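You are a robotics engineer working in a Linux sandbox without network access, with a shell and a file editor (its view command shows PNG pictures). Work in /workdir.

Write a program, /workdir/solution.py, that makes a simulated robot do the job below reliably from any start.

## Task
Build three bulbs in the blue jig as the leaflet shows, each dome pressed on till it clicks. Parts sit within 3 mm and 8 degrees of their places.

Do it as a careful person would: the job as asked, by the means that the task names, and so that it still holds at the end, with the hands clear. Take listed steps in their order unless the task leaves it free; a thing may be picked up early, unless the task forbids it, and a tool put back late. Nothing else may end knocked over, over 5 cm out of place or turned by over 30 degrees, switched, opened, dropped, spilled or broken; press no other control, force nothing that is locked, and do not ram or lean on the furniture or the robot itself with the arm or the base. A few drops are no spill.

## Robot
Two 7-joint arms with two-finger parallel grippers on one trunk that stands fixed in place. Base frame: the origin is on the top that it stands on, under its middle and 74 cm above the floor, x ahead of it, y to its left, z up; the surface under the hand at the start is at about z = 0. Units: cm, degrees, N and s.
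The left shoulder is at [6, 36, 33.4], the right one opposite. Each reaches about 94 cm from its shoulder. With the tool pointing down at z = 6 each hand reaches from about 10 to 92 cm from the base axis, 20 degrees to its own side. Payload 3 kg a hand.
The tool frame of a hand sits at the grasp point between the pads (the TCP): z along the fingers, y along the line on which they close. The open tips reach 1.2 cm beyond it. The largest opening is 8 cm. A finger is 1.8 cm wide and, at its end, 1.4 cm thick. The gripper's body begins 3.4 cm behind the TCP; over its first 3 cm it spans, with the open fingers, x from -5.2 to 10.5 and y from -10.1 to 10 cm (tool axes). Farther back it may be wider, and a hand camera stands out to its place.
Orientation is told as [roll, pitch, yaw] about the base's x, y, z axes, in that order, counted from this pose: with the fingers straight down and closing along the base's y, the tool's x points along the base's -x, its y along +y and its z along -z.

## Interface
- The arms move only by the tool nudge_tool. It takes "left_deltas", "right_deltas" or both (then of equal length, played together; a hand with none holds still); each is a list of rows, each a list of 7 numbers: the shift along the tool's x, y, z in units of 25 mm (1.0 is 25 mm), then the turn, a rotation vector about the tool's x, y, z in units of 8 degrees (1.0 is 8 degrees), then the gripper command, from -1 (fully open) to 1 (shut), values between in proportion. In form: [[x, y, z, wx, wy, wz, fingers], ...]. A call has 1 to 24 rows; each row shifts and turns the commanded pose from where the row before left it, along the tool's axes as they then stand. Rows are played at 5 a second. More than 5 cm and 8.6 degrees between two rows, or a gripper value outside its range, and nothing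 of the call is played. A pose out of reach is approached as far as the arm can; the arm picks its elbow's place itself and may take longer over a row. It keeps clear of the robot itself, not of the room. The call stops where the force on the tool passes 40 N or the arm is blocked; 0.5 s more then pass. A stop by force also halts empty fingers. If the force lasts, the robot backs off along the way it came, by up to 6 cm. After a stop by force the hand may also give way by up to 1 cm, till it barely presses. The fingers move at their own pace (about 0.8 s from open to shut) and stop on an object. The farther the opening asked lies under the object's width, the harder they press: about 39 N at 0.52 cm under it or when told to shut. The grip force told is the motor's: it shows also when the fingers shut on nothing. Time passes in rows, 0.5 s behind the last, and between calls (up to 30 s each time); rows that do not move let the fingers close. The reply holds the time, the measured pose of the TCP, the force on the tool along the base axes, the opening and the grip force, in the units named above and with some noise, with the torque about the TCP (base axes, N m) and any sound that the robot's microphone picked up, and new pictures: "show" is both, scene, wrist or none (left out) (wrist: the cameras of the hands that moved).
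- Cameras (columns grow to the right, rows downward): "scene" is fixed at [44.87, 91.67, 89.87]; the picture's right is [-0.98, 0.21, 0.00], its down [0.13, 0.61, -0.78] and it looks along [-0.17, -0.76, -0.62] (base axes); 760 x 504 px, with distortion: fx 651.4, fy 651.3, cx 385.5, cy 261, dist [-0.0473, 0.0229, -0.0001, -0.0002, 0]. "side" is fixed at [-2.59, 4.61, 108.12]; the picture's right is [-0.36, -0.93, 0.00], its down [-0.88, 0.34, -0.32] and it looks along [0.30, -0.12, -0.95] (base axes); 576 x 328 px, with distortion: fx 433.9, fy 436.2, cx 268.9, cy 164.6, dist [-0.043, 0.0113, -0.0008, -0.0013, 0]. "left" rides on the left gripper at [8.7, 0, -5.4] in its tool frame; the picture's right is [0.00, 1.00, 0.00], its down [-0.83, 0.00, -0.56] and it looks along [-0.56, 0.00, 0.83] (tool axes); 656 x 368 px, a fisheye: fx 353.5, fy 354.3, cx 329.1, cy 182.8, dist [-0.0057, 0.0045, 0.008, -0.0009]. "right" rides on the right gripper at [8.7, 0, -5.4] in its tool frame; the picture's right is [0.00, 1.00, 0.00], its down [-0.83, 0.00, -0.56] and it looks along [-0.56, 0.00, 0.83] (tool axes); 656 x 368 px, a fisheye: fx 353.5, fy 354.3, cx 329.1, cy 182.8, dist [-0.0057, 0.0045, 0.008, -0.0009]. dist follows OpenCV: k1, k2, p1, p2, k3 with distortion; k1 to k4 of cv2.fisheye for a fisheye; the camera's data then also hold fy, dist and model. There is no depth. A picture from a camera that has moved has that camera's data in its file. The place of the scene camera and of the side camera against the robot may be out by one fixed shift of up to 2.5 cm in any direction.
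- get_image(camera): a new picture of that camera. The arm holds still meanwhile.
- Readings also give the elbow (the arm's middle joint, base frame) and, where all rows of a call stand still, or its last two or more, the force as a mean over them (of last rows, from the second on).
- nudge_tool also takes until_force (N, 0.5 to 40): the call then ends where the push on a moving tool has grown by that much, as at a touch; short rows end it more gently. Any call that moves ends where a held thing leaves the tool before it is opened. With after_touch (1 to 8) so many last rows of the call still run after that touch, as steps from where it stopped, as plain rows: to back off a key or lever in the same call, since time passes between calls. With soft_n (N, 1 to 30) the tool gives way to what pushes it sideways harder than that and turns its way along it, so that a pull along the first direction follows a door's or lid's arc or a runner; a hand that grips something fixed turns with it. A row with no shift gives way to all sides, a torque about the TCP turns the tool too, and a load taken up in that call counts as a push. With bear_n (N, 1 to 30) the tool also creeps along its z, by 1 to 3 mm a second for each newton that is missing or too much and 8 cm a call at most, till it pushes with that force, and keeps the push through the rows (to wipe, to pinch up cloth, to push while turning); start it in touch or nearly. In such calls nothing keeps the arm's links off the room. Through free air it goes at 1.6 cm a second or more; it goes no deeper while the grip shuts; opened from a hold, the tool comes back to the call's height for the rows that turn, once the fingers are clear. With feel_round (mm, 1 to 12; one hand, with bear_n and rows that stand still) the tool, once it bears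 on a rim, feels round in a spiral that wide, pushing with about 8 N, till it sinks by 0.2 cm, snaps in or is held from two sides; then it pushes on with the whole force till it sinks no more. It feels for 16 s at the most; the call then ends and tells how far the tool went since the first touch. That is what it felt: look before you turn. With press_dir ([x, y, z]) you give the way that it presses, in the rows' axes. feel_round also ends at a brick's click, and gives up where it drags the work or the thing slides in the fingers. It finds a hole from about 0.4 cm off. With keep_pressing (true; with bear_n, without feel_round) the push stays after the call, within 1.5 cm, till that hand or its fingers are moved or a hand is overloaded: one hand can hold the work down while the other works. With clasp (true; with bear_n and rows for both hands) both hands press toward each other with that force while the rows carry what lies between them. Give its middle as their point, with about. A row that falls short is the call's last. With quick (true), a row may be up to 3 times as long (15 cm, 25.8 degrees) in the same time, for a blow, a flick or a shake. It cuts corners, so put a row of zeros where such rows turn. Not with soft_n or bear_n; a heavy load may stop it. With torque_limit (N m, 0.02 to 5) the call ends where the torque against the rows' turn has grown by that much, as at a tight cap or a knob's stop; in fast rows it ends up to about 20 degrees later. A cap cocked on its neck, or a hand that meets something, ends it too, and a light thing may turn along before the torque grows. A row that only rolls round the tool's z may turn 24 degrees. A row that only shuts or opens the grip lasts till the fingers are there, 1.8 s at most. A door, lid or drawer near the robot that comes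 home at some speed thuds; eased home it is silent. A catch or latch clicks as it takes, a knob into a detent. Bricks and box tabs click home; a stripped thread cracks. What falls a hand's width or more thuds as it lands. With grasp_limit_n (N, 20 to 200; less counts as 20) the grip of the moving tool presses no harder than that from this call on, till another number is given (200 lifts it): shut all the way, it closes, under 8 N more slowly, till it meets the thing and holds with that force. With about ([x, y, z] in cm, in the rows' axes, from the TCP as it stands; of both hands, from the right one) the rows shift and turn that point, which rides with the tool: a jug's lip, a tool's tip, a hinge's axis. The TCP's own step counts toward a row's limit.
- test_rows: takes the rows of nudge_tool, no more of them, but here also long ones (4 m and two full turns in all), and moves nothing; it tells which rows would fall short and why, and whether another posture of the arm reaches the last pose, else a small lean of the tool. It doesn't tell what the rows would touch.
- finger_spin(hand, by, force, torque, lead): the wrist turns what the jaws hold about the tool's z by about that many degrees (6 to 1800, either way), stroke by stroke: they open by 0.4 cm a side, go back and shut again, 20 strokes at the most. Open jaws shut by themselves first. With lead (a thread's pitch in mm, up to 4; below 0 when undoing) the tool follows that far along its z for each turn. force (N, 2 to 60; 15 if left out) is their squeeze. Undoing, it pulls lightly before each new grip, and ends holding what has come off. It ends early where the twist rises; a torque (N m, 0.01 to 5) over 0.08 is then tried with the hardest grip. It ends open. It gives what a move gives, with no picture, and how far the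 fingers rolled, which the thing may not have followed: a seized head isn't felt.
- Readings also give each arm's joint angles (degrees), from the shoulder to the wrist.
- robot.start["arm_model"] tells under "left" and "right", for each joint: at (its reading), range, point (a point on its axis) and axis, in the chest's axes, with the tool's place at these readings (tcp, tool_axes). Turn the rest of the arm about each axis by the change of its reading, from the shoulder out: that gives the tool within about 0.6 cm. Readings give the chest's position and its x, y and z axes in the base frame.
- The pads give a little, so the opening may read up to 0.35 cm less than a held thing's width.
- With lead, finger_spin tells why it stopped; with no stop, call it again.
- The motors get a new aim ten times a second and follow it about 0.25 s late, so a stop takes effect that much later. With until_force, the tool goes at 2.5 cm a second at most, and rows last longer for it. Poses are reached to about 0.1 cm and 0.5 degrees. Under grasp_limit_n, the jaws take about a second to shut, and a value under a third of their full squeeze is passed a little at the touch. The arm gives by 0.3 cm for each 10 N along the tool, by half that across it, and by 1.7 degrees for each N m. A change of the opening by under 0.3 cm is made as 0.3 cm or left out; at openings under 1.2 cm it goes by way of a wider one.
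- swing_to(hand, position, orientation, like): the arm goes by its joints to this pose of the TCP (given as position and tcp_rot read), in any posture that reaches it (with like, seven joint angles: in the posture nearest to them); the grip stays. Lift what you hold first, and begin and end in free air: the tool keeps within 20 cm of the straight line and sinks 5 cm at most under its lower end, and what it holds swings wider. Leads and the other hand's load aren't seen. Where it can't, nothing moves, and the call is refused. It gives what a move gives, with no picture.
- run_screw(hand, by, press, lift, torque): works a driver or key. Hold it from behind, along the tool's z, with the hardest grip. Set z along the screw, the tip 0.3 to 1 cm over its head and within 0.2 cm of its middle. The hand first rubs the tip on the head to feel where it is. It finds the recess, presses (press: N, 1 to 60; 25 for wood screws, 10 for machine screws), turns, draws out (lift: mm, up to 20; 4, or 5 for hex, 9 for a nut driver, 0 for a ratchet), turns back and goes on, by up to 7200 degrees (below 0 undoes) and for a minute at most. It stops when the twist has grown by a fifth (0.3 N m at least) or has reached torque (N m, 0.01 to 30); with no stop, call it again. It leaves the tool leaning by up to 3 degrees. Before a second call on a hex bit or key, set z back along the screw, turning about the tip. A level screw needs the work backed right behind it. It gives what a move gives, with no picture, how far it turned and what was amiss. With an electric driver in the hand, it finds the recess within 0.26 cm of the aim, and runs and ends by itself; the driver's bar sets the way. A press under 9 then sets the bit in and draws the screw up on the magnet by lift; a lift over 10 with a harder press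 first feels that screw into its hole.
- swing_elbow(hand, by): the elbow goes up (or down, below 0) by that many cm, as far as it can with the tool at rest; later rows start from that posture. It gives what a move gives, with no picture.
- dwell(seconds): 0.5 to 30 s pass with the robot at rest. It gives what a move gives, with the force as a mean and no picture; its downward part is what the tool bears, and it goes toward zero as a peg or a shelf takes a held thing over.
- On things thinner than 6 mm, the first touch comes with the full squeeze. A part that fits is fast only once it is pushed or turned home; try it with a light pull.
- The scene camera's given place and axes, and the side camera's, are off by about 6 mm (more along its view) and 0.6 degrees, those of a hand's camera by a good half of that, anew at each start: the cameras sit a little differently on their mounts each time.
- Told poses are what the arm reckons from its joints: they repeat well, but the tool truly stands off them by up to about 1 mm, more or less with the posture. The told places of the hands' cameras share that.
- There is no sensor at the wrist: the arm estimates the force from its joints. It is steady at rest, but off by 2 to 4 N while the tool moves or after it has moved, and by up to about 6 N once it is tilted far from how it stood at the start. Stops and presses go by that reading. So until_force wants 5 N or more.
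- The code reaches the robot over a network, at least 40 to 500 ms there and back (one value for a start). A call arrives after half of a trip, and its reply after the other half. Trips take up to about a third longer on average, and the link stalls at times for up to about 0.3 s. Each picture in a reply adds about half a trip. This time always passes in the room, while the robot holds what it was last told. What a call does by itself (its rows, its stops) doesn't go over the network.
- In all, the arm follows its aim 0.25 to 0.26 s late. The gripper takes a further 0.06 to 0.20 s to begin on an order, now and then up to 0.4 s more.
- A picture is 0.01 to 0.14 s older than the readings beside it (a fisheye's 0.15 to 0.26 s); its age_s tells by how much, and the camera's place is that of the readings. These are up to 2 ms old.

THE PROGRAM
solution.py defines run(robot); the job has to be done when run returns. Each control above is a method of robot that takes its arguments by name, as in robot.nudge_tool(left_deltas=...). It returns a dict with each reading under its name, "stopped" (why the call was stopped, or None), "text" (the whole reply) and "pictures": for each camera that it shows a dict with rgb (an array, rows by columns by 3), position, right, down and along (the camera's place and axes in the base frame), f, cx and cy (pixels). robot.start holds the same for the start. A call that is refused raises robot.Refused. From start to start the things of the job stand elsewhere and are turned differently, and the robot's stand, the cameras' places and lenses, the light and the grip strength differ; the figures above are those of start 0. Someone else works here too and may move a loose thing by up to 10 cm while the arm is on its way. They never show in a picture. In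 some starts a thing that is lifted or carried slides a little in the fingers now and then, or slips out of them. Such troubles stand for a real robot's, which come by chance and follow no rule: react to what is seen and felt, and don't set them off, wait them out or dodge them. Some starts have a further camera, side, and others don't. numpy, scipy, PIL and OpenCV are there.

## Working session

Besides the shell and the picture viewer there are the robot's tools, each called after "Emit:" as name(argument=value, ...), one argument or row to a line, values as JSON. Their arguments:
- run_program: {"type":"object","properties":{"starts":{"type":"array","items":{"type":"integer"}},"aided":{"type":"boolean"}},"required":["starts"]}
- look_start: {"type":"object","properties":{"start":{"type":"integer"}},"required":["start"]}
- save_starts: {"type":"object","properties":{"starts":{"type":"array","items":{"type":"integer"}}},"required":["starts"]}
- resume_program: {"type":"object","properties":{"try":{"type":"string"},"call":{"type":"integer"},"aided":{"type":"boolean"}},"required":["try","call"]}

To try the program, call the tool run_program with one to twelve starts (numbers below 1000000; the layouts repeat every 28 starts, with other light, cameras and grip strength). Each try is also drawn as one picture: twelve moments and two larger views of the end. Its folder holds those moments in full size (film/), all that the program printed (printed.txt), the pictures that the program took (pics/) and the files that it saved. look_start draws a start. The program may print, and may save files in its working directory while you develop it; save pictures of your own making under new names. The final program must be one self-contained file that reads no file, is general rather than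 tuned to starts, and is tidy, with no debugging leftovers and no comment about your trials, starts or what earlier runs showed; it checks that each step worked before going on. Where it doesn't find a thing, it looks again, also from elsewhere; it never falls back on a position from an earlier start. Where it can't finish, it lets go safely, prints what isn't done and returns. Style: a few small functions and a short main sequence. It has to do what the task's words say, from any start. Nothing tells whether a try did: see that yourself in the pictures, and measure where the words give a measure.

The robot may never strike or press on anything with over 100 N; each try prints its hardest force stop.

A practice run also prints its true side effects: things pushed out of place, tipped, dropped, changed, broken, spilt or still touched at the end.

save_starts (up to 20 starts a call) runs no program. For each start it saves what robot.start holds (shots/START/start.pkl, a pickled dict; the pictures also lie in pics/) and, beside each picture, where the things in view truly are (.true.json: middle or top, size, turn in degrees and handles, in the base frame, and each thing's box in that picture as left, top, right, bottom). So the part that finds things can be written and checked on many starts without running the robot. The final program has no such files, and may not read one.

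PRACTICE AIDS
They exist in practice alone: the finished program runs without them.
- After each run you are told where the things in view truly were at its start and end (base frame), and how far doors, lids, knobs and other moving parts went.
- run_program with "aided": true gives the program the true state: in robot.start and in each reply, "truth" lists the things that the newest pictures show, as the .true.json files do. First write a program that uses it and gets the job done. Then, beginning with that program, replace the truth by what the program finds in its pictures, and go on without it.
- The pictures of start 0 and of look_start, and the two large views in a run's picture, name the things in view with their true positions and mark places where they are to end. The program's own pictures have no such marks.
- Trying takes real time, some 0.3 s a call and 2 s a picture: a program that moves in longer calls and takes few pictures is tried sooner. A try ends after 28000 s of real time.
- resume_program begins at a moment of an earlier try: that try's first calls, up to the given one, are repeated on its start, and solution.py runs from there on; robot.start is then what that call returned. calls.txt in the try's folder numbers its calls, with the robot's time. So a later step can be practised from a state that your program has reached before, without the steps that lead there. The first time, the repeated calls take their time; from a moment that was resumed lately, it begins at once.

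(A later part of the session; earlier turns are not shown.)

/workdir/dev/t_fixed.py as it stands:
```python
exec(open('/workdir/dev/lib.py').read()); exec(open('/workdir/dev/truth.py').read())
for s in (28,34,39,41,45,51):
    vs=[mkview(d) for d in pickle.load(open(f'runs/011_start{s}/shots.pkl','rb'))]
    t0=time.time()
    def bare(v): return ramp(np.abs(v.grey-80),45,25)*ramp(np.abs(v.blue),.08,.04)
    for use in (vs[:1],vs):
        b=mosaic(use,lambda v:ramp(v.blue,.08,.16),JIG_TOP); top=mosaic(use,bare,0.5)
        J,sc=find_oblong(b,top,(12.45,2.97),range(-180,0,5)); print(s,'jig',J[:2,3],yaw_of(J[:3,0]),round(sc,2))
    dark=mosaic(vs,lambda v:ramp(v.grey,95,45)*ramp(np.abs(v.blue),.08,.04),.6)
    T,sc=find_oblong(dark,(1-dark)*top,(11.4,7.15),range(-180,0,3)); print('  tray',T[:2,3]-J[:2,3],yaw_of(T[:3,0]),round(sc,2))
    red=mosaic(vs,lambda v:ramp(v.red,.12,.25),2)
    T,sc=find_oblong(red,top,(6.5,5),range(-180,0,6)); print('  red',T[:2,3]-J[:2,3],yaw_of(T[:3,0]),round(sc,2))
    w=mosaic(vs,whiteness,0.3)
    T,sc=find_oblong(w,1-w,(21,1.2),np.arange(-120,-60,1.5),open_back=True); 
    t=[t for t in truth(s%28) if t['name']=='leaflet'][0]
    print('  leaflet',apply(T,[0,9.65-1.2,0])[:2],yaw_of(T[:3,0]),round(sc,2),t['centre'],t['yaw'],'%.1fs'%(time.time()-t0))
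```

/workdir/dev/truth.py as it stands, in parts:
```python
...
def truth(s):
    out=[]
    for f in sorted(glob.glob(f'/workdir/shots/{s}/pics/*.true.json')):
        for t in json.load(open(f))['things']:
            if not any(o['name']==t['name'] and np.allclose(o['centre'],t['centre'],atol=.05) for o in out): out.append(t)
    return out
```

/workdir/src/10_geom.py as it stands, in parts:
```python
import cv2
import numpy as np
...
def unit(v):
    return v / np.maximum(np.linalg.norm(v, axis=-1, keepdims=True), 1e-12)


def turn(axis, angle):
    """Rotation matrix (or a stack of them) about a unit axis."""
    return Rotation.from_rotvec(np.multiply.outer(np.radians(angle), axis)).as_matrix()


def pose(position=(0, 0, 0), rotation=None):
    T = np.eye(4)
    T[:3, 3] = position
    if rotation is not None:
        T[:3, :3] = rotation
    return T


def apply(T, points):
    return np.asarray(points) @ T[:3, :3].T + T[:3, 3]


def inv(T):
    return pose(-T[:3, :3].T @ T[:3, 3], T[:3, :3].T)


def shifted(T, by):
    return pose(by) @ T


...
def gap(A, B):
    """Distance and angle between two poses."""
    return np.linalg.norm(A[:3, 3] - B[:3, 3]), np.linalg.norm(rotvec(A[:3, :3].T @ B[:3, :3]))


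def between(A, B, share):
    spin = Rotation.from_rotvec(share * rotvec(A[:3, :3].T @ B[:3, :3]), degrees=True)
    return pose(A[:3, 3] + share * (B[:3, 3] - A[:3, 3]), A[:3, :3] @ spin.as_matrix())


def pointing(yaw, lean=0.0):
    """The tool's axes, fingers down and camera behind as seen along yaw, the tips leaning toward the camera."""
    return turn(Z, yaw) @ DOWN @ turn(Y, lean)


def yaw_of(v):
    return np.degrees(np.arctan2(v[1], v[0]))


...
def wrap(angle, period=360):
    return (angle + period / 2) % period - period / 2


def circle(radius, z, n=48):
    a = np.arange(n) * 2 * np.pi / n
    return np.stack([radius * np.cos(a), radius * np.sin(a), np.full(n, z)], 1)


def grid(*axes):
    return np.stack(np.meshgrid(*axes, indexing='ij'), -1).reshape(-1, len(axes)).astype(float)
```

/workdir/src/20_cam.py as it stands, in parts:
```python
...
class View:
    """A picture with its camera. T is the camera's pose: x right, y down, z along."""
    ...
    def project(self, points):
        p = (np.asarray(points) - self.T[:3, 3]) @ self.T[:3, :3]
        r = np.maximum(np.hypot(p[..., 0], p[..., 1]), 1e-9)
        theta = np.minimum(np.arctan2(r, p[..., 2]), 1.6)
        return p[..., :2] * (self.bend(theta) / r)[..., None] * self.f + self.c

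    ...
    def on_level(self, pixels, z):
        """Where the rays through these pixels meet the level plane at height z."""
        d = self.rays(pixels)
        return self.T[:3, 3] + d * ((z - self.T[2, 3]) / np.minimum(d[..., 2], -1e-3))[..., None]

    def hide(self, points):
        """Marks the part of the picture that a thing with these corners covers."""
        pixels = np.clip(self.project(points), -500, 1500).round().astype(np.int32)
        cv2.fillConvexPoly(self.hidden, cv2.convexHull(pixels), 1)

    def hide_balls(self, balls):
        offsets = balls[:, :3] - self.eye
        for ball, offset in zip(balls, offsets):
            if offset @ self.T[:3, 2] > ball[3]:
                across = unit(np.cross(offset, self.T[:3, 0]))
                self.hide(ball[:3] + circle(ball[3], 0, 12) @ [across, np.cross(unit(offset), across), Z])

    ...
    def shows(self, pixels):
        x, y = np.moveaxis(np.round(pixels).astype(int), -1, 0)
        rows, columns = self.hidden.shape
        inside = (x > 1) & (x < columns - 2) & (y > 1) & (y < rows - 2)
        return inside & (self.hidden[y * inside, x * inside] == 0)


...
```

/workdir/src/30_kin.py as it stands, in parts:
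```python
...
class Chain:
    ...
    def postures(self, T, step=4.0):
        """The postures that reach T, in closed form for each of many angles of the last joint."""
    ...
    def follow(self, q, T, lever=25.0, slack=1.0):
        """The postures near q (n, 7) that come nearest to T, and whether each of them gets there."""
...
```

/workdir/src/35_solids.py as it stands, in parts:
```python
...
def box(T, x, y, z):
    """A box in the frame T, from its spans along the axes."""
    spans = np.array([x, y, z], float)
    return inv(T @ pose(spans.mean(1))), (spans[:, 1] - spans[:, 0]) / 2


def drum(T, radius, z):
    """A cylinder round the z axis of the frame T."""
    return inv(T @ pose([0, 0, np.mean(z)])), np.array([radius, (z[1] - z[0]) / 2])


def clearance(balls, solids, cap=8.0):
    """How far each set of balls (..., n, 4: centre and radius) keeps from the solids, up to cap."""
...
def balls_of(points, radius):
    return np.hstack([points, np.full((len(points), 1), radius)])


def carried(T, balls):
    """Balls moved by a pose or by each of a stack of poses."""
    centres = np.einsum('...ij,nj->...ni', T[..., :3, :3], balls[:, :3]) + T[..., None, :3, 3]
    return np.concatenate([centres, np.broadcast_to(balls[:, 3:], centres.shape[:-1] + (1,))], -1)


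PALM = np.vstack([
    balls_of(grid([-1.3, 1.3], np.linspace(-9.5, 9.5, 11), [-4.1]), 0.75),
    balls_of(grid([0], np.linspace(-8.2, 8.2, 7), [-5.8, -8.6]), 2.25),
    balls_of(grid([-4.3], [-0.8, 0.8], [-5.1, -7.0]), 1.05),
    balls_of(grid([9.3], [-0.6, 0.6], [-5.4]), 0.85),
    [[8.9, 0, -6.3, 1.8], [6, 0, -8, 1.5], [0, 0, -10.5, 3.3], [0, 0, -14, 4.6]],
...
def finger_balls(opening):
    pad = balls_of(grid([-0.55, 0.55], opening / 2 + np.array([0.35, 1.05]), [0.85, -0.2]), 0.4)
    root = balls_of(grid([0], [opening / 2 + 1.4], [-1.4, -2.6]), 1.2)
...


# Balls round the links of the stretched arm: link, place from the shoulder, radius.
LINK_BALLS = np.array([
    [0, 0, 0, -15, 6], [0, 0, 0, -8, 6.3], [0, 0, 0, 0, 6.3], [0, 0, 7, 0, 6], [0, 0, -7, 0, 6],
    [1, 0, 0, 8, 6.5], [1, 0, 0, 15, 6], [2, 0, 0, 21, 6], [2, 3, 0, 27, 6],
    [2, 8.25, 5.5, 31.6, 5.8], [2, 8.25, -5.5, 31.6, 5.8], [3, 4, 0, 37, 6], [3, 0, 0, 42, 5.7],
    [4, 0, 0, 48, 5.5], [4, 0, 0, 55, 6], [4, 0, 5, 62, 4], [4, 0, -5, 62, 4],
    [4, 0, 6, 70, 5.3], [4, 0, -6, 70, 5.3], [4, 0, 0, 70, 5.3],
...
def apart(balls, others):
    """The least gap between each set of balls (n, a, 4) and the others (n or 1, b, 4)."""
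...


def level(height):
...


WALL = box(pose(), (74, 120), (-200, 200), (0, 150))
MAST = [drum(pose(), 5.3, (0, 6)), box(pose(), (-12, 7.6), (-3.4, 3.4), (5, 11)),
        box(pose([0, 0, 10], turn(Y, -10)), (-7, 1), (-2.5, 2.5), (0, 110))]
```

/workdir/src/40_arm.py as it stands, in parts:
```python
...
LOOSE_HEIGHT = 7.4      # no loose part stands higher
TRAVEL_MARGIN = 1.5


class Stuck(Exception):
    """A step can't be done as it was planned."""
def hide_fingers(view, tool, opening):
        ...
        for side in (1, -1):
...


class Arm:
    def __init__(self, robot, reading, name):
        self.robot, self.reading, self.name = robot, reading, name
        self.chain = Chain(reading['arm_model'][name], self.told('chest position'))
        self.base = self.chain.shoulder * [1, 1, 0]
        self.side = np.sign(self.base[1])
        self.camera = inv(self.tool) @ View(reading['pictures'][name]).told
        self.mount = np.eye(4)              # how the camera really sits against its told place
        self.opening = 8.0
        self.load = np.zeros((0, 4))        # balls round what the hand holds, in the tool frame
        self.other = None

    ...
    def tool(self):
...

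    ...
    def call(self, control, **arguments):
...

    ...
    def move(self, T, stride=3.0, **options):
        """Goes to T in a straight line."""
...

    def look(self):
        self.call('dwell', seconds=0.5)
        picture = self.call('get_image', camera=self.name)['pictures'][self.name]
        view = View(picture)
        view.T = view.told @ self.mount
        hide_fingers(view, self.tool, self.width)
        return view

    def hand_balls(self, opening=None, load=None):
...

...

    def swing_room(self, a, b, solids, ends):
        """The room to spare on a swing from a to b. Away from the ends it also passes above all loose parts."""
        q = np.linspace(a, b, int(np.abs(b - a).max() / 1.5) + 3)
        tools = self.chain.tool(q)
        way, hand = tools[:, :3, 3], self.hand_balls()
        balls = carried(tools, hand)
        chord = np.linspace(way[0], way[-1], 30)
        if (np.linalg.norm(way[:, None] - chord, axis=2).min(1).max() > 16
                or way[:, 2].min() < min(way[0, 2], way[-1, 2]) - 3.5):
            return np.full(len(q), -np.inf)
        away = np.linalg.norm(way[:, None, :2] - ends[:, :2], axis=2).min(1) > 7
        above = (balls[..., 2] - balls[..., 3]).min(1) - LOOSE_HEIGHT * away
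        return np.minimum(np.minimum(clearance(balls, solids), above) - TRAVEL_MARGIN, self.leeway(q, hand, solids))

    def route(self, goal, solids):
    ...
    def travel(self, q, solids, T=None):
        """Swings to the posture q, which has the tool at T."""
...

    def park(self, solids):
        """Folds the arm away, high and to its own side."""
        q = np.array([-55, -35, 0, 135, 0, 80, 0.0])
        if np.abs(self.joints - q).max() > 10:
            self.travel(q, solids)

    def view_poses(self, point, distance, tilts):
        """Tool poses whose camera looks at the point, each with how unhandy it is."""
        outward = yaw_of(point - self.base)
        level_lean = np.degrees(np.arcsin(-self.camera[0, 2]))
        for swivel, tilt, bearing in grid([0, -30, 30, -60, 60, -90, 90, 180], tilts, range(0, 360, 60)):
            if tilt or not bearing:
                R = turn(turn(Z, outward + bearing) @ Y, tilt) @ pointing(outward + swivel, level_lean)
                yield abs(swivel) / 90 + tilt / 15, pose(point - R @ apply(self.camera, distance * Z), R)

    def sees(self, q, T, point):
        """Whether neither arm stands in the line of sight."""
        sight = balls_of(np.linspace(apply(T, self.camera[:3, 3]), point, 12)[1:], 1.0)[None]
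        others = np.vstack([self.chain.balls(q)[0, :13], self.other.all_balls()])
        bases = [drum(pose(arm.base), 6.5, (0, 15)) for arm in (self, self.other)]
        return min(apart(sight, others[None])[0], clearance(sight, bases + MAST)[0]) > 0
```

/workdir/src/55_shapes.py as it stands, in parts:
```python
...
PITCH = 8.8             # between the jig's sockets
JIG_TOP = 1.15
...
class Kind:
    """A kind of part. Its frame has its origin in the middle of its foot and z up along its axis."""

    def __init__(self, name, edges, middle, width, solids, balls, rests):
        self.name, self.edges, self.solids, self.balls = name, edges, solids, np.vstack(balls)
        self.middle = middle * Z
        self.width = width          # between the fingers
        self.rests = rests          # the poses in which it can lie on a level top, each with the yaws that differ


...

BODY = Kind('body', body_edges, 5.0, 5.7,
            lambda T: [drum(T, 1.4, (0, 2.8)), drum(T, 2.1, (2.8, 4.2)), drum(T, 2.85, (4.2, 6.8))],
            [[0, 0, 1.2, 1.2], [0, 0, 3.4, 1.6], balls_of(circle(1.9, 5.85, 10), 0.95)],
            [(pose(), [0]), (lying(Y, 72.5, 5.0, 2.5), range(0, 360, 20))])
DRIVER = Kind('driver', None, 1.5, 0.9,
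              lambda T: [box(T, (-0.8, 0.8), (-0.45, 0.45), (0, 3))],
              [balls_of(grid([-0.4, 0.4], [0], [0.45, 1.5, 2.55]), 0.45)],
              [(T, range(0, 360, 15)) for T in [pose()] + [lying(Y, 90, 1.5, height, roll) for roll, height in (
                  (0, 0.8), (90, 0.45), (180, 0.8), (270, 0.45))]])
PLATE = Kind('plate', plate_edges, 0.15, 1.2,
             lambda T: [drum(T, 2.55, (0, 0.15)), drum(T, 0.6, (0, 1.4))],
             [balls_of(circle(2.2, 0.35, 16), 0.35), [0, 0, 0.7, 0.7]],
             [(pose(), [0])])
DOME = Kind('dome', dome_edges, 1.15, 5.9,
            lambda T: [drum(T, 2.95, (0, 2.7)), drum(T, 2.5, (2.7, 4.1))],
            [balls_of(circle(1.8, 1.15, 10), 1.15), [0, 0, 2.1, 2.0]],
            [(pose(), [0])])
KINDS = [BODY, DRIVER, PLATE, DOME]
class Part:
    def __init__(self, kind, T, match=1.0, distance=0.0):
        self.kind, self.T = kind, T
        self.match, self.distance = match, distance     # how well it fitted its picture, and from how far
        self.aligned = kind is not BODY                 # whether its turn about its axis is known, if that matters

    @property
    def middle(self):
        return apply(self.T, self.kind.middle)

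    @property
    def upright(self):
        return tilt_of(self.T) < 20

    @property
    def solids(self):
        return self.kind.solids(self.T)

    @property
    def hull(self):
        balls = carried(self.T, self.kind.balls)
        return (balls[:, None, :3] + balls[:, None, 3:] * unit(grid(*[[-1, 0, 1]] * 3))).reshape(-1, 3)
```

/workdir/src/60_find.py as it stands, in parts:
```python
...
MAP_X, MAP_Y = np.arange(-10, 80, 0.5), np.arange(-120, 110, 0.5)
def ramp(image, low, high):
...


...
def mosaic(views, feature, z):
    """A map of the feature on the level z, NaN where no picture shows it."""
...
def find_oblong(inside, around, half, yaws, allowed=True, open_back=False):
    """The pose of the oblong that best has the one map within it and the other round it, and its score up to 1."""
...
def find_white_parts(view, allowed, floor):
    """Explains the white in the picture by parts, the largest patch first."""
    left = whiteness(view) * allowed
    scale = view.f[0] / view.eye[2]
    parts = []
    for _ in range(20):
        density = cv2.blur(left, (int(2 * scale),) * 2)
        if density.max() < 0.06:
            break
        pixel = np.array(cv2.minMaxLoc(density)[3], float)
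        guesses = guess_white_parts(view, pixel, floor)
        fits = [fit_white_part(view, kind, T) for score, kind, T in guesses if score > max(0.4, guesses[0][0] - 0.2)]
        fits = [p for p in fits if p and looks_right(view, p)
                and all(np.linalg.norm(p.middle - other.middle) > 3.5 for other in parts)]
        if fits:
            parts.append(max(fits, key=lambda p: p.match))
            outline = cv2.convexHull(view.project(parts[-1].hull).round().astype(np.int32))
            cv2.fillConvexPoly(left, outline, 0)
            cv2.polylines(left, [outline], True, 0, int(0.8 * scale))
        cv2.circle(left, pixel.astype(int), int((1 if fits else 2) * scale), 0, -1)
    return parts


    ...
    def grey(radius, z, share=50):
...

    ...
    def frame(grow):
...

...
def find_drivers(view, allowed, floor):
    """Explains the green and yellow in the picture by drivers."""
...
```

View /workdir/dev/m1.png

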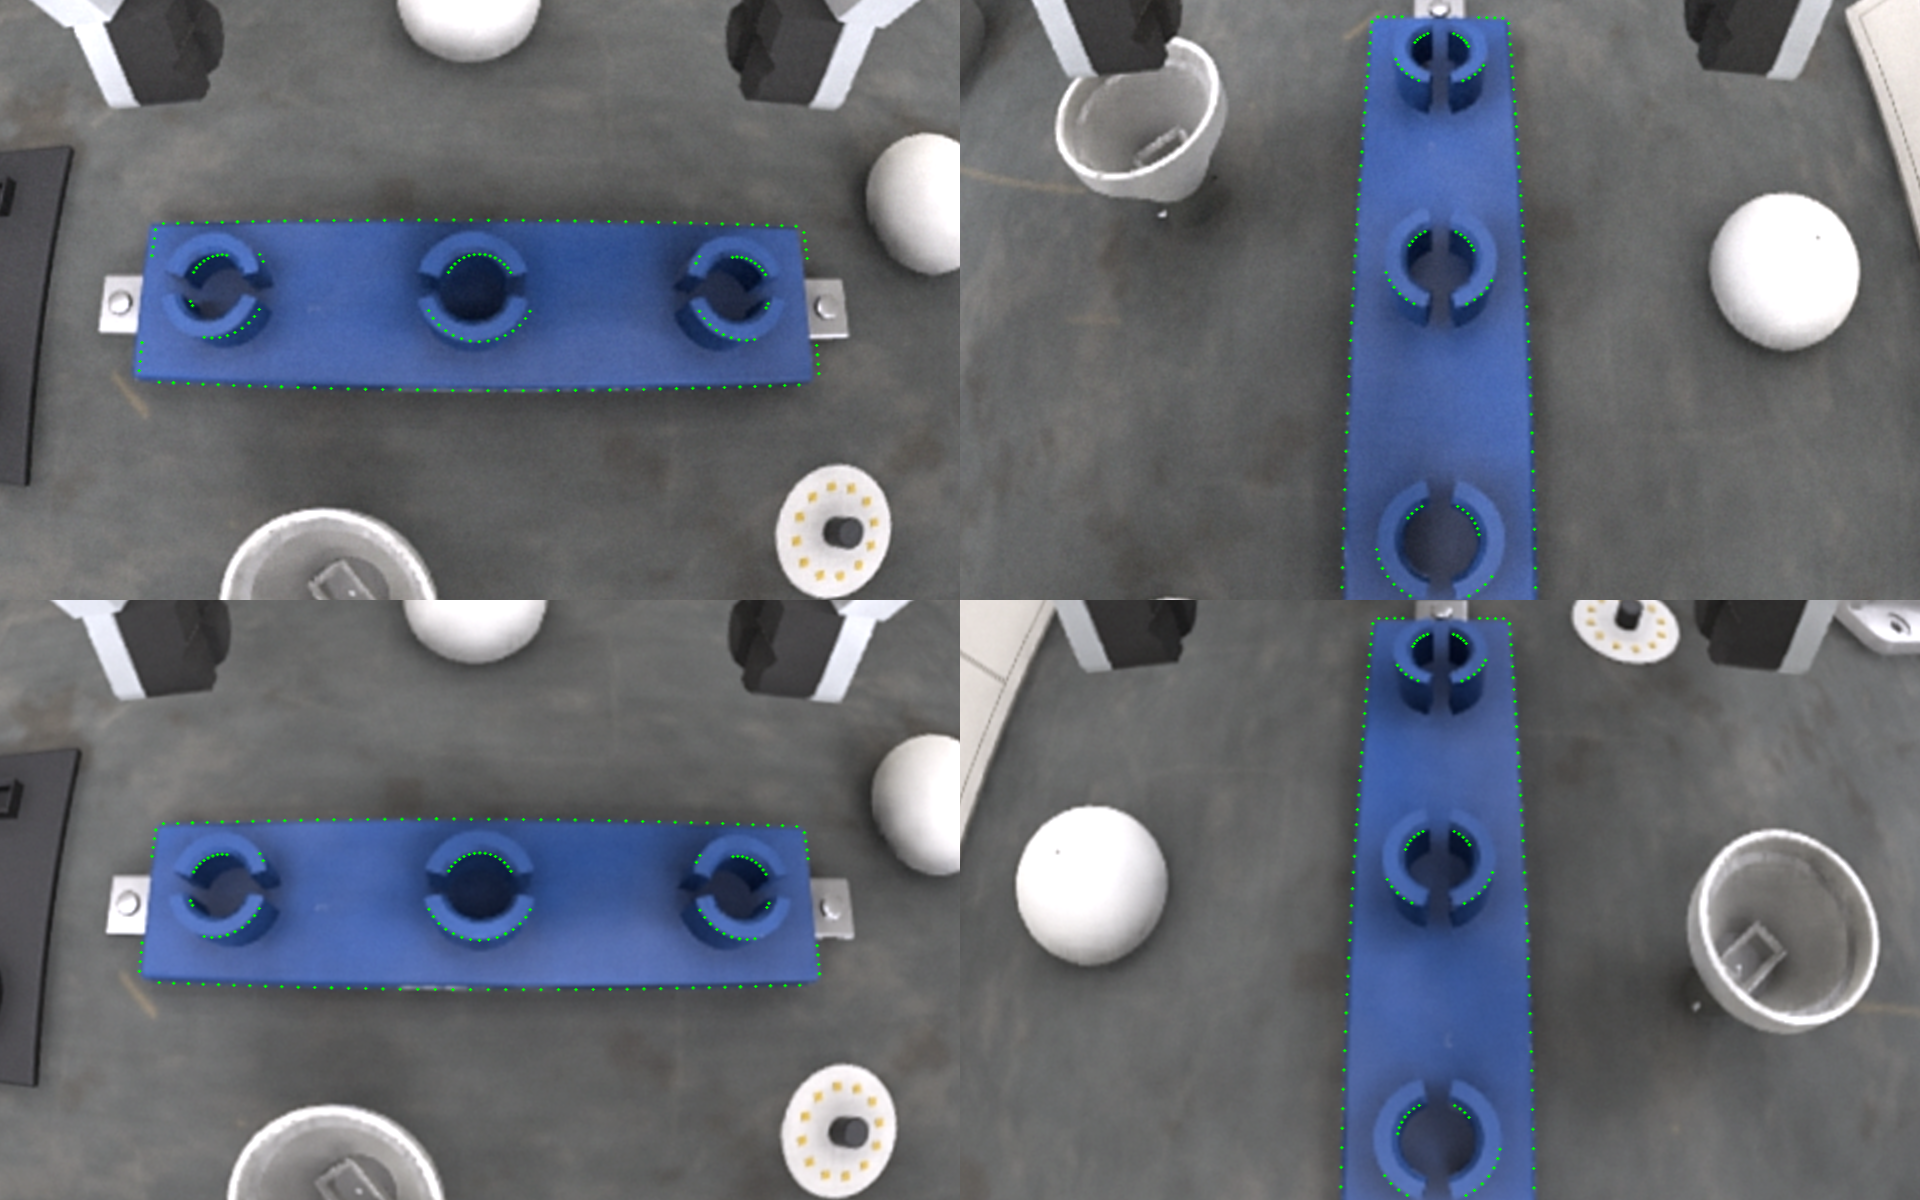

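```bash
cd /workdir
python3 - <<'EOF'
p='src/40_arm.py'; s=open(p).read()
s=s.replace('''TRAVEL_MARGIN = 1.5
''','''TRAVEL_MARGIN = 1.5
PARKED = np.array([-55, -35, 0, 135, 0, 80, 0.0])       # folded away, high and to the arm's own side
''')
s=s.replace('''        self.load = np.zeros((0, 4))        # balls round what the hand holds, in the tool frame
''','''        self.held = None                    # the part between the fingers, its pose in the tool's frame
''')
i=s.index("    def look(self):"); j=s.index("    def swing_room(")
s=s[:i]+'''    def settle(self, T):
        """Goes to T and takes up what is left over."""
        for _ in range(3):
            reply = self.move(T)
            distance, angle = gap(self.tool, T)
            if reply['stopped'] or distance < 0.05 and angle < 0.5:
                break
        if reply['stopped'] or distance > 0.3 or angle > 2:
            raise Stuck(f"the {self.name} hand didn't get to its place: {reply['stopped']}")

    def look(self):
        self.call('dwell', seconds=0.5)
        view = View(self.call('get_image', camera=self.name)['pictures'][self.name])
        view.T = view.told @ self.mount
        return view

    def hide_robot(self, view):
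        hide_fingers(view, self.tool, self.width)
        view.hide_balls(np.vstack([self.chain.balls(self.joints)[0, :15], self.other.balls(self.other.joints)]))
        for base in (self.base, self.other.base):
            view.hide(base + np.vstack([circle(7, 0), circle(5.5, 14), grid([-14, -2], [-9.5, 9.5], [0, 2])]))
        view.hide(np.vstack([circle(5, 0), circle(5, 5)]))
        view.hide(grid([-12, 7.6], [-3, 3], [8, 11]))

    @property
    def load(self):
        return carried(self.held.T, self.held.kind.balls) if self.held else np.zeros((0, 4))

    def balls(self, q):
        hand = carried(self.chain.tool(q)[0], PALM[PALM[:, 3] > 1])
        return np.vstack([self.chain.balls(q)[0], hand, balls_of(self.chain.tool(q)[:, :3, 3], 5)])

    def leeway(self, q, hand, solids, other):
        """The room that each posture has to spare against the robot, and with its links against the solids."""
        links = self.chain.balls(q)
        fore = np.concatenate([links[:, LINK_BALLS[:, 0] >= 4], carried(self.chain.tool(q), hand)], 1)
        bases = [drum(pose(arm.base), 10.3, (-5, 19)) for arm in (self, self.other)]
        bulky = fore[:, fore[0, :, 3] > 1]
        return np.min([clearance(links[:, 7:], solids) - 2, clearance(fore, bases),
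                       apart(bulky, links[:, LINK_BALLS[:, 0] <= 1]) - 3,
                       apart(np.concatenate([links[:, 5:13], bulky], 1), self.other.balls(other)[None]) - 4.5], 0)

    def posture(self, poses, hand, solids):
        """The easiest posture at the first of the poses from which the tool can pass through all, and its cost."""
        q = self.chain.postures(poses[-1], 6)
        cost = np.abs(q[:, [2, 4]]).sum(1) / 150 + np.abs(q - self.joints).max(1) / 200
        order = np.argsort(cost + np.maximum(14 - self.chain.slack(q), 0) / 4)
        for batch in filter(len, (order[:6], order[6:60:2])):
            at, slack, leeway = q[batch], 99.0, 99.0
            for T in poses[::-1]:
                at, there = self.chain.follow(at, T)
                slack = np.minimum(slack, self.chain.slack(at) * there)
                leeway = np.minimum(leeway, self.leeway(at, hand, solids, PARKED))
            total = cost[batch] + np.maximum(14 - slack, 0) / 4 + np.maximum(2 - leeway, 0)
            total[(slack < 2.5) | (leeway < 0)] = np.inf
            if np.isfinite(total.min()):
                return at[total.argmin()], total.min()
        return None, np.inf

'''+s[j:]
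s=s.replace('''        way, hand = tools[:, :3, 3], self.hand_balls()
        balls = carried(tools, hand)''','''        way, hand = tools[:, :3, 3], hand_balls(self.width)
        balls = carried(tools, np.vstack([hand, self.load]))''')
s=s.replace('''        return np.minimum(np.minimum(clearance(balls, solids), above) - TRAVEL_MARGIN, self.leeway(q, hand, solids))''','''        return np.minimum(np.minimum(clearance(balls, solids), above) - TRAVEL_MARGIN,
                          self.leeway(q, hand, solids, self.other.joints))''')
i=s.index("    def park(self")
s=s[:i]+'''    def park(self, solids):
        if np.abs(self.joints - PARKED).max() > 10:
            self.travel(PARKED, solids)

    def viewpoint(self, point, distance, solids, dislike):
        """The handiest posture and tool pose from which the camera looks at the point, and their cost."""
        outward = yaw_of(point - self.base)
        level_lean = np.degrees(np.arcsin(-self.camera[0, 2]))
        options = []
        for swivel, tilt, bearing in grid(range(-150, 181, 30), [0, 12, 24, 34], range(0, 360, 60)):
            if tilt or not bearing:
                R = turn(turn(Z, outward + swivel + bearing) @ Y, tilt) @ pointing(outward + swivel, level_lean)
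                options.append((dislike(swivel, tilt, R), pose(point - R @ apply(self.camera, distance * Z), R)))
        best, hand = (np.inf, None, None), hand_balls(self.width)
        for extra, T in sorted(options, key=lambda option: option[0]):
            if extra > best[0] - 0.7:
                break
            if clearance(carried(T, hand), solids + [level(LOOSE_HEIGHT)]) > TRAVEL_MARGIN + 0.3:
                q, cost = self.posture([T], hand, solids)
                if cost + extra < best[0] and self.sees(q, T, point):
                    best = cost + extra, q, T
        return best

    def sees(self, q, T, point):
        """Whether no part of the robot stands in the line of sight."""
        sight = balls_of(np.linspace(apply(T, self.camera[:3, 3]), point, 12)[1:], 1.0)[None]
        others = np.vstack([self.chain.balls(q)[0, :13], self.other.balls(PARKED)])
        bases = [drum(pose(arm.base), 6.5, (0, 15)) for arm in (self, self.other)]
        return min(apart(sight, others[None])[0], clearance(sight, bases + MAST)[0]) > 0
'''
open(p,'w').write(s)
p='src/35_solids.py'; s=open(p).read()
s=s.replace('''# Balls round the links''','''def hand_balls(opening):
    return np.vstack([PALM, finger_balls(opening)])


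def lowest(balls):
    return (balls[..., 2] - balls[..., 3]).min(-1)


# Balls round the links''')
s=s.replace("], float)\n\ndef apart","], float)\n\n\ndef apart")
open(p,'w').write(s)
p='src/40_arm.py'; s=open(p).read()
s=s.replace("(balls[..., 2] - balls[..., 3]).min(1) - LOOSE","lowest(balls) - LOOSE")
open(p,'w').write(s)

p='src/55_shapes.py'; s=open(p).read()
s=s.replace('''    def __init__(self, name, edges, middle, width, solids, balls, rests):
        self.name, self.edges, self.solids, self.balls = name, edges, solids, np.vstack(balls)
        self.middle = middle * Z
        self.width = width          # between the fingers
''','''    def __init__(self, name, edges, middle, height, width, grip, seat, solids, balls, rests):
        self.name, self.edges, self.solids, self.balls = name, edges, solids, np.vstack(balls)
        self.middle, self.height = middle * Z, height
        self.width = width          # between the fingers
        self.grip = grip            # how far above its foot the fingertips end
        self.seat = seat            # how far above the top its foot is in a finished bulb
''')
s=s.replace("Kind('body', body_edges, 5.0, 5.7,","Kind('body', body_edges, 5.0, 6.8, 5.7, 5.15, 1.2,")
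s=s.replace("Kind('driver', None, 1.5, 0.9,","Kind('driver', None, 1.5, 3.0, 0.9, 2.5, 4.0,")
s=s.replace("Kind('plate', plate_edges, 0.15, 1.2,","Kind('plate', plate_edges, 0.15, 1.4, 1.2, 0.4, 7.1,")
s=s.replace("Kind('dome', dome_edges, 1.15, 5.9,","Kind('dome', dome_edges, 1.15, 4.1, 5.9, 0.35, 7.35,")
open(p,'w').write(s)
EOF
cat > src/65_bench.py <<'EOF'
# ---------------------------------------------------------------- what is known of the bench

REACH_ALONG = 58        # the job's things lie within this distance to either side of the jig
TRAY_HALF = np.array([11.4, 7.15])
CELLS = grid(MAP_X, MAP_Y, [1.5]).reshape(len(MAP_X), len(MAP_Y), 3)


def bare(view):
    return ramp(np.abs(view.grey - 80), 45, 25) * ramp(np.abs(view.blue), 0.08, 0.04)


class Bench:
    def __init__(self):
        self.jig = self.tray = None
        self.fixed = [level(13), box(pose(), (43, 80), (-200, 200), (0, 27.5))]     # till more has been seen
        self.screens = []           # corners of things that hide the top
        self.parts = []             # the loose ones
        self.bulbs = [[], [], []]   # the parts that sit in each socket
        self.seen = np.zeros(CELLS.shape[:2], bool)

    def find_jig(self, views):
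        blue = mosaic(views, lambda view: ramp(view.blue, 0.08, 0.16), JIG_TOP)
        jig, score = find_oblong(blue, mosaic(views, bare, 0.5), (12.45, 2.97), range(-180, 0, 5))
        if score > 0.62:
            self.jig = jig
            self.fixed = [level(LOOSE_HEIGHT), self.fixed[1], *self.surroundings()]

    def surroundings(self):
        """Room for whatever stands beyond the job's own stretch of the bench."""
        spans = self.jig[1, 3] + np.array([(-200, -REACH_ALONG - 6), (REACH_ALONG + 6, 200)])
        return [box(pose(), x, y, (0, height)) for y in spans for x, height in (((15, 48), 13), ((48, 80), 27.5))]

    def find_fixtures(self, views):
        near = np.abs(CELLS[..., 1] - self.jig[1, 3]) < REACH_ALONG - 15
        self.fixed = [*self.surroundings(), box(self.jig, (-14.6, 14.6), (-3, 3), (0, 1.5))]
        self.fixed += [drum(self.jig @ pose(i * PITCH * X), 1.8, (0, 3.1)) for i in (-1, 0, 1)]

        white = mosaic(views, whiteness, 0.3)
        foot, score = find_oblong(white, 1 - white, (21, 1.2), np.arange(-120, -60, 1.5), near, open_back=True)
        if score > 0.6:
            board = foot @ pose(-1.2 * Y, turn(X, -36))
            self.fixed += [box(board, (-21.7, 21.7), (-0.5, 9), (0, 33.2)), box(foot, (-21.7, 21.7), (6, 21), (0, 10))]
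            self.screens.append(np.vstack([apply(board, grid([-22, 22], [-0.3], [0, 33])),
                                           apply(foot, grid([-22, 22], [21], [0]))]))
        else:
            self.fixed.append(box(pose(), (48, 80), (-200, 200), (0, 27.5)))

        dark = mosaic(views, lambda view: ramp(view.grey, 95, 45) * ramp(np.abs(view.blue), 0.08, 0.04), 0.6)
        tray, score = find_oblong(dark, (1 - dark) * mosaic(views, bare, 0.6), TRAY_HALF, range(-180, 0, 3), near)
        self.tray = tray if score > 0.12 else None

        red = mosaic(views, lambda view: ramp(view.red, 0.15, 0.25), 3) > 0.5
        labels, count = ndimage.label(ndimage.binary_opening(red & (np.abs(CELLS[..., 0] - 25) < 25), iterations=3))
        for i in range(count):
            centre, size, angle = cv2.minAreaRect(CELLS[labels == i + 1, :2].astype(np.float32))
            self.fixed.append(box(pose([*centre, 0], turn(Z, angle)), *np.outer(np.add(size, 1.5), [-0.5, 0.5]), (0, 3.1)))

    def on_tray(self, point):
        return self.tray is not None and (np.abs(apply(inv(self.tray), point)[:2]) < TRAY_HALF).all()

    def floor(self, point):
        if (np.abs(apply(inv(self.jig), point)[:2]) < [12.45, 2.97]).all():
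            return JIG_TOP
        return 0.6 * self.on_tray(point)

    def within(self, points):
        return (np.abs(points[..., 0] - 26) < 31) & (np.abs(points[..., 1] - self.jig[1, 3]) < REACH_ALONG)

    def solids(self, without=()):
        """All that stands on the top. To a hand that takes a part from it, the tray is only its plate."""
        solids = [WALL, *MAST, *self.fixed]
        if self.tray is not None:
            height = 0.6 if any(self.on_tray(part.middle) for part in without) else 2.4
            solids.append(box(self.tray, *np.outer(TRAY_HALF + 0.2, [-1, 1]), (0, height)))
        return solids + [s for part in sum(self.bulbs, self.parts) if part not in without for s in part.solids]

    def seat(self, kind, socket):
        """Where a part belongs. The driver's board is toward the robot, and all else goes by the body."""
        if self.bulbs[socket]:
            return self.bulbs[socket][0].T @ pose((kind.seat - BODY.seat) * Z)
        return self.jig @ pose([(socket - 1) * PITCH, 0, kind.seat])

    def open_sockets(self, kind):
        return [i for i, bulb in enumerate(self.bulbs) if len(bulb) == KINDS.index(kind)]

    def loose(self, kind):
        return [part for part in self.parts if part.kind is kind]

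    def missing(self, kind):
        return sum(len(bulb) <= KINDS.index(kind) for bulb in self.bulbs) - len(self.loose(kind))

    def notice(self, view):
        """Brings the list of loose parts up to date with a picture."""
        for corners in self.screens + [part.hull for bulb in self.bulbs for part in bulb]:
            view.hide(corners)
        rows, columns = view.grey.shape
        ground = view.on_level(grid(range(rows), range(columns))[:, ::-1].reshape(rows, columns, 2), 2.0)
        allowed = self.within(ground) & (view.hidden == 0) & (unit(view.eye - ground)[..., 2] > 0.64)
        found = find_white_parts(view, allowed, self.floor) + find_drivers(view, allowed, self.floor)
        found = [part for part in found if view.shows(view.project(part.hull)).mean() > 0.75]
        for part in found:
            view.hide(part.hull)

        def plain(points):
            round_them = view.shows(view.project(points[..., None, :] + circle(2.5, 0, 8))).all(-1)
            return round_them & (unit(view.eye - points)[..., 2] > 0.75)

        self.seen |= plain(CELLS) & (np.linalg.norm(view.eye - CELLS, axis=-1) < 52)
        for old in list(self.parts):
            room = 1.5 if old.kind is DRIVER else 3.5
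            new = min((p for p in found if (p.kind is DRIVER) == (old.kind is DRIVER)),
                      key=lambda p: np.linalg.norm(p.middle - old.middle), default=None)
            if new and np.linalg.norm(new.middle - old.middle) < room:
                found.remove(new)
                if new.distance < max(old.distance, 30):
                    old.update(new)
            elif plain(old.middle) and np.linalg.norm(old.middle - view.eye) < max(old.distance, 35):
                self.parts.remove(old)
        self.parts += found
EOF
python3 - <<'EOF'
p='/workdir/src/55_shapes.py'; s=open(p).read()
s=s.replace('''    @property
    def middle(self):
        return apply(self.T''','''    def update(self, new):
        """Takes over a new sighting. A round part that has kept its place has also kept its turn."""
        if (self.kind is new.kind is not DRIVER and self.upright and new.upright
                and np.linalg.norm(new.middle - self.middle) < 0.6):
            new.T, new.aligned = pose(new.T[:3, 3], self.T[:3, :3]), self.aligned
        vars(self).update(vars(new))

    @property
    def middle(self):
        return apply(self.T''')
open(p,'w').write(s)
EOF
cat > src/70_plan.py <<'EOF'
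# ---------------------------------------------------------------- planning how a part is carried

class Grasp:
    """A way to hold a part: the tool's pose in the part's frame."""

    def __init__(self, kind, tool):
        self.kind, self.tool = kind, tool
        self.width = kind.width + 0.7 * abs(tool[0, 1]) * (kind is DRIVER)
        self.opening = min(self.width + 2.1, 8.0)
        self.load = carried(inv(tool), kind.balls)


class Plan:
    """An arm, a part and a grasp, the part's goal (in a socket or on the top) and the postures above both ends."""

    def __init__(self, cost, arm, part, grasp, goal, socket, pick, place):
        self.cost, self.arm, self.part, self.grasp = cost, arm, part, grasp
        self.goal, self.socket, self.pick, self.place = goal, socket, pick, place


def grasps(part, floor, leans=(0,), across=False):
    """The grasps whose fingers close level and point downward. A driver is held by its faces unless across."""
    kind = part.kind
    step = 15 if part.upright and kind is not DRIVER else 90 if across else 180
    for angle, lean in grid(range(0, 360, step), leans):
        R = pointing(angle, lean)
        tcp = kind.grip * Z - 1.2 * (R[:, 2] if kind is DRIVER else -Z)
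        T = part.T @ pose(tcp, R)
        if abs(T[2, 1]) < 0.2 and T[2, 2] < -0.45:
            short = floor + (0.35 if kind is PLATE else 0.15) - lowest(carried(T, finger_balls(0)))
            yield Grasp(kind, inv(part.T) @ shifted(T, max(short, 0) * Z))


def above(T, *needs):
    """T raised till each of the sets of balls, given in the tool's frame, is over its height."""
    return shifted(T, max(height - lowest(carried(T, balls)) for balls, height in needs) * Z)


def above_part(T):
    return above(T, (hand_balls(8), LOOSE_HEIGHT + TRAVEL_MARGIN))


def above_goal(T, kind, goal, load):
    under = goal[2, 3] + (0 if goal[2, 3] < 1 else 4.0 if kind is DRIVER else 1.9 if kind is BODY else 1.1)
    return above(T, (hand_balls(8), goal[2, 3] + kind.height + 0.7), (load, under + 1.7))


def room_on_way(T, top, hand, solids, load=np.zeros((0, 4))):
    """The least gap to the solids on the way straight up from T to top."""
    way = np.array([between(T, top, share) for share in np.linspace(0, 1, 5)])
    over_top = lowest(carried(T, hand[:len(PALM)])) - 0.1
    return min(clearance(carried(way, np.vstack([hand, load])), solids, 2.0).min(), over_top)


def visit(arm, T, top, hand, solids, load=np.zeros((0, 4))):
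    """The posture at top from which the tool can go straight down to T, and its cost."""
    room = room_on_way(T, top, hand, solids, load)
    if room < 0.35:
        return None, np.inf
    q, cost = arm.posture([top, T], hand, solids)
    return q, cost + 1.5 * max(1.5 - room, 0)


def pick_posture(arm, bench, part, grasp):
    T = part.T @ grasp.tool
    return visit(arm, T, above_part(T), hand_balls(grasp.opening), bench.solids([part]))


def place_posture(arm, bench, part, grasp, goal, socket):
    T = goal @ grasp.tool
    solids = bench.solids([part] + ([] if socket is None else bench.bulbs[socket]))
    load = grasp.load[carried(T, grasp.load)[:, 2] > (0 if socket is None else 5.5)]
    return visit(arm, T, above_goal(T, part.kind, goal, grasp.load), hand_balls(min(grasp.width + 1.4, 8)), solids, load)


def unhandiness(arm, T):
    """A quick guess at what a pose costs."""
    out = T[:3, 3] - arm.base
    return (abs(wrap(yaw_of(-T[:3, 0]) - yaw_of(out))) / 120 + abs(np.hypot(*out[:2]) - 52) / 25
            + np.degrees(np.arccos(-T[2, 2])) / 60)


def best_plan(bench, part, options, enough=4, accept=lambda goal: True):
    """The cheapest of the first few options (arm, grasp, goal, socket, extra cost) that can be carried out."""
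    def guess(option):
        arm, grasp, goal, _, extra = option
        return extra + unhandiness(arm, part.T @ grasp.tool) + unhandiness(arm, goal @ grasp.tool)

    picks, places, plans = {}, {}, []
    for arm, grasp, goal, socket, extra in sorted(options, key=guess):
        if (arm, grasp) not in picks:
            picks[arm, grasp] = pick_posture(arm, bench, part, grasp)
        pick, pick_cost = picks[arm, grasp]
        if pick is None:
            continue
        key = arm, tuple((goal @ grasp.tool).round(2).flat)
        if key not in places:
            places[key] = place_posture(arm, bench, part, grasp, goal, socket)
        place, place_cost = places[key]
        if place is not None and accept(goal):
            plans.append(Plan(pick_cost + place_cost + extra, arm, part, grasp, goal, socket, pick, place))
            if sum(max(6 / max(plan.cost, 3), 0.3) for plan in plans) >= 2 * enough:
                break
    return min(plans, key=lambda plan: plan.cost, default=None)


def plan_fitting(arms, bench, part, sockets, enough=4):
    """A plan that takes the part straight to one of the sockets."""
    if not part.upright:
        return None
    turns = [0] if part.kind is DRIVER else [0, 180] if part.kind is BODY else range(0, 360, 30)
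    held = list(grasps(part, bench.floor(part.middle)))
    return best_plan(bench, part, [
        (arm, grasp, bench.seat(part.kind, socket) @ pose(rotation=turn(Z, angle)), socket, 0)
        for arm in arms for grasp in held for socket in sockets for angle in turns], enough)


def free_spots(arms, bench, part, count=10):
    """Places on the bare top with room round them, each with its cost."""
    spots = grid(np.arange(12, 47, 2), bench.jig[1, 3] + np.arange(-50, 51, 2), [0])
    solids = bench.solids([part]) + [drum(pose(arm.base), 14, (0, 20)) for arm in arms]
    solids.append(box(bench.jig, (-14, 14), (-5, 5), (0, 11)))
    room = clearance(np.stack([balls_of(spots + z * Z, 0) for z in (1, 6)], 1), solids, 10.0)
    off_reach = np.min([np.abs(np.linalg.norm(spots - arm.base, axis=1) - 52) for arm in arms], 0)
    cost = (10 - room) / 2 + off_reach / 20 + np.linalg.norm(spots - part.middle, axis=1) / 40
    cost[room < 4.5] = np.inf
    for _ in range(count):
        best = cost.argmin()
        if np.isfinite(cost[best]):
            yield spots[best], cost[best]
        cost[np.linalg.norm(spots - spots[best], axis=1) < 7] = np.inf


def all_grasps(bench, part):
    leans = (0, 20, -20, 35, -35, 46, 55) if part.upright else (25, 35, 45, 53, 61, -25, -35, -45, -53, -61)
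    return list(grasps(part, bench.floor(part.middle), leans, across=True))


def plan_shifting(arms, bench, part, sockets):
    """A plan that stands the part on a free spot from which it can be taken to one of the sockets."""
    picks = []
    for arm in arms:
        ranked = sorted(all_grasps(bench, part), key=lambda grasp: unhandiness(arm, part.T @ grasp.tool))
        possible = (grasp for grasp in ranked if pick_posture(arm, bench, part, grasp)[0] is not None)
        picks += [(arm, grasp) for grasp in islice(possible, 6)]
    verdicts = {}

    def fits_from(goal):
        key = tuple((goal if part.kind is DRIVER else goal[:3, 3]).round(1).flat)
        if key not in verdicts:
            there = copy(bench)
            there.parts = [other for other in bench.parts if other is not part]
            verdicts[key] = not sockets or plan_fitting(arms, there, Part(part.kind, goal), sockets, 0) is not None
        return verdicts[key]

    spots = list(free_spots(arms, bench, part))
    return best_plan(bench, part, [(arm, grasp, pose(spot, turn(Z, angle)), None, cost) for arm, grasp in picks
                                   for spot, cost in spots for angle in range(0, 360, 30)], accept=fits_from)
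EOF
sed -i 's/^import cv2$/from copy import copy\nfrom itertools import islice\n\nimport cv2/' src/10_geom.py
cat > dev/t_plan.py <<'EOF'
exec(open('/workdir/dev/lib.py').read()); exec(open('/workdir/dev/mock.py').read()); exec(open('/workdir/dev/truth.py').read())
NAME={'bulb body':BODY,'bulb driver':DRIVER,'diode plate':PLATE,'opal dome':DOME}
for s in range(28):
    tr=truth(s); print(s,{n:sum(t['name']==n for t in tr) for n in NAME}.values(),[(t['name'][:4],t['centre'][:2],t['yaw']) for t in tr if t['name'] in('leaflet','scrap tray')])
EOF
python3 dev/t_plan.py
```

```text
0 dict_values([3, 3, 3, 3]) [('leaf', [59.6, -18.6], -92.0)]
1 dict_values([3, 3, 3, 3]) [('leaf', [60.1, -16.6], -86.0), ('scra', [32.2, 36.0], -90.0)]
2 dict_values([3, 3, 3, 3]) [('scra', [32.2, 66.0], -90.0), ('leaf', [59.9, 2.4], -93.0)]
3 dict_values([3, 3, 3, 3]) [('leaf', [62.2, -12.6], -90.0), ('scra', [32.2, 56.0], -90.0)]
4 dict_values([3, 3, 3, 3]) [('leaf', [56.1, -0.2], -90.0)]
5 dict_values([3, 3, 3, 3]) [('leaf', [56.3, -16.3], -91.0)]
6 dict_values([3, 3, 3, 3]) [('leaf', [61.1, -30.9], -92.0)]
7 dict_values([3, 3, 3, 3]) [('leaf', [58.2, -3.2], -100.0)]
8 dict_values([3, 3, 3, 3]) []
9 dict_values([3, 3, 3, 3]) [('leaf', [60.9, -7.6], -90.0)]
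10 dict_values([3, 3, 3, 3]) [('leaf', [58.9, -13.2], -90.0)]
11 dict_values([3, 3, 3, 3]) [('scra', [32.2, 6.0], -90.0), ('leaf', [60.1, 33.0], -90.0)]
12 dict_values([3, 3, 3, 3]) [('leaf', [54.7, -17.5], -97.0)]
13 dict_values([3, 3, 3, 3]) [('leaf', [59.3, -31.5], -93.0)]
14 dict_values([3, 3, 3, 3]) [('leaf', [54.2, 3.7], -91.0), ('scra', [27.2, 61.0], -90.0)]
15 dict_values([3, 3, 3, 3]) [('leaf', [58.9, -24.8], -92.0), ('scra', [32.2, 21.0], -90.0)]
16 dict_values([3, 3, 3, 3]) [('leaf', [59.3, -41.7], -85.0)]
17 dict_values([3, 3, 3, 3]) [('leaf', [61.5, -8.7], -91.0), ('scra', [32.2, 46.0], -90.0)]
18 dict_values([3, 3, 3, 3]) []
19 dict_values([3, 3, 3, 3]) [('leaf', [58.2, -32.5], -93.0)]
20 dict_values([3, 3, 3, 3]) [('leaf', [60.4, -10.5], -85.0)]
21 dict_values([3, 3, 3, 3]) [('leaf', [57.0, 25.8], -88.0), ('scra', [32.2, 76.0], -90.0)]
22 dict_values([3, 3, 3, 3]) [('leaf', [61.0, -13.5], -87.0)]
23 dict_values([3, 3, 3, 3]) [('leaf', [61.5, -9.2], -92.0)]
24 dict_values([3, 3, 3, 3]) [('leaf', [59.1, 3.1], -90.0)]
25 dict_values([3, 3, 3, 3]) [('leaf', [59.9, -12.9], -95.0), ('scra', [32.2, 46.0], -90.0)]
26 dict_values([3, 3, 3, 3]) [('leaf', [54.1, -8.2], -92.0), ('scra', [32.2, 56.0], -90.0), ('leaf', [60.1, 83.0], -90.0)]
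27 dict_values([3, 3, 3, 3]) [('leaf', [59.6, -20.2], -89.0), ('scra', [32.2, 36.0], -90.0), ('leaf', [60.0, 63.0], -90.0)]
```

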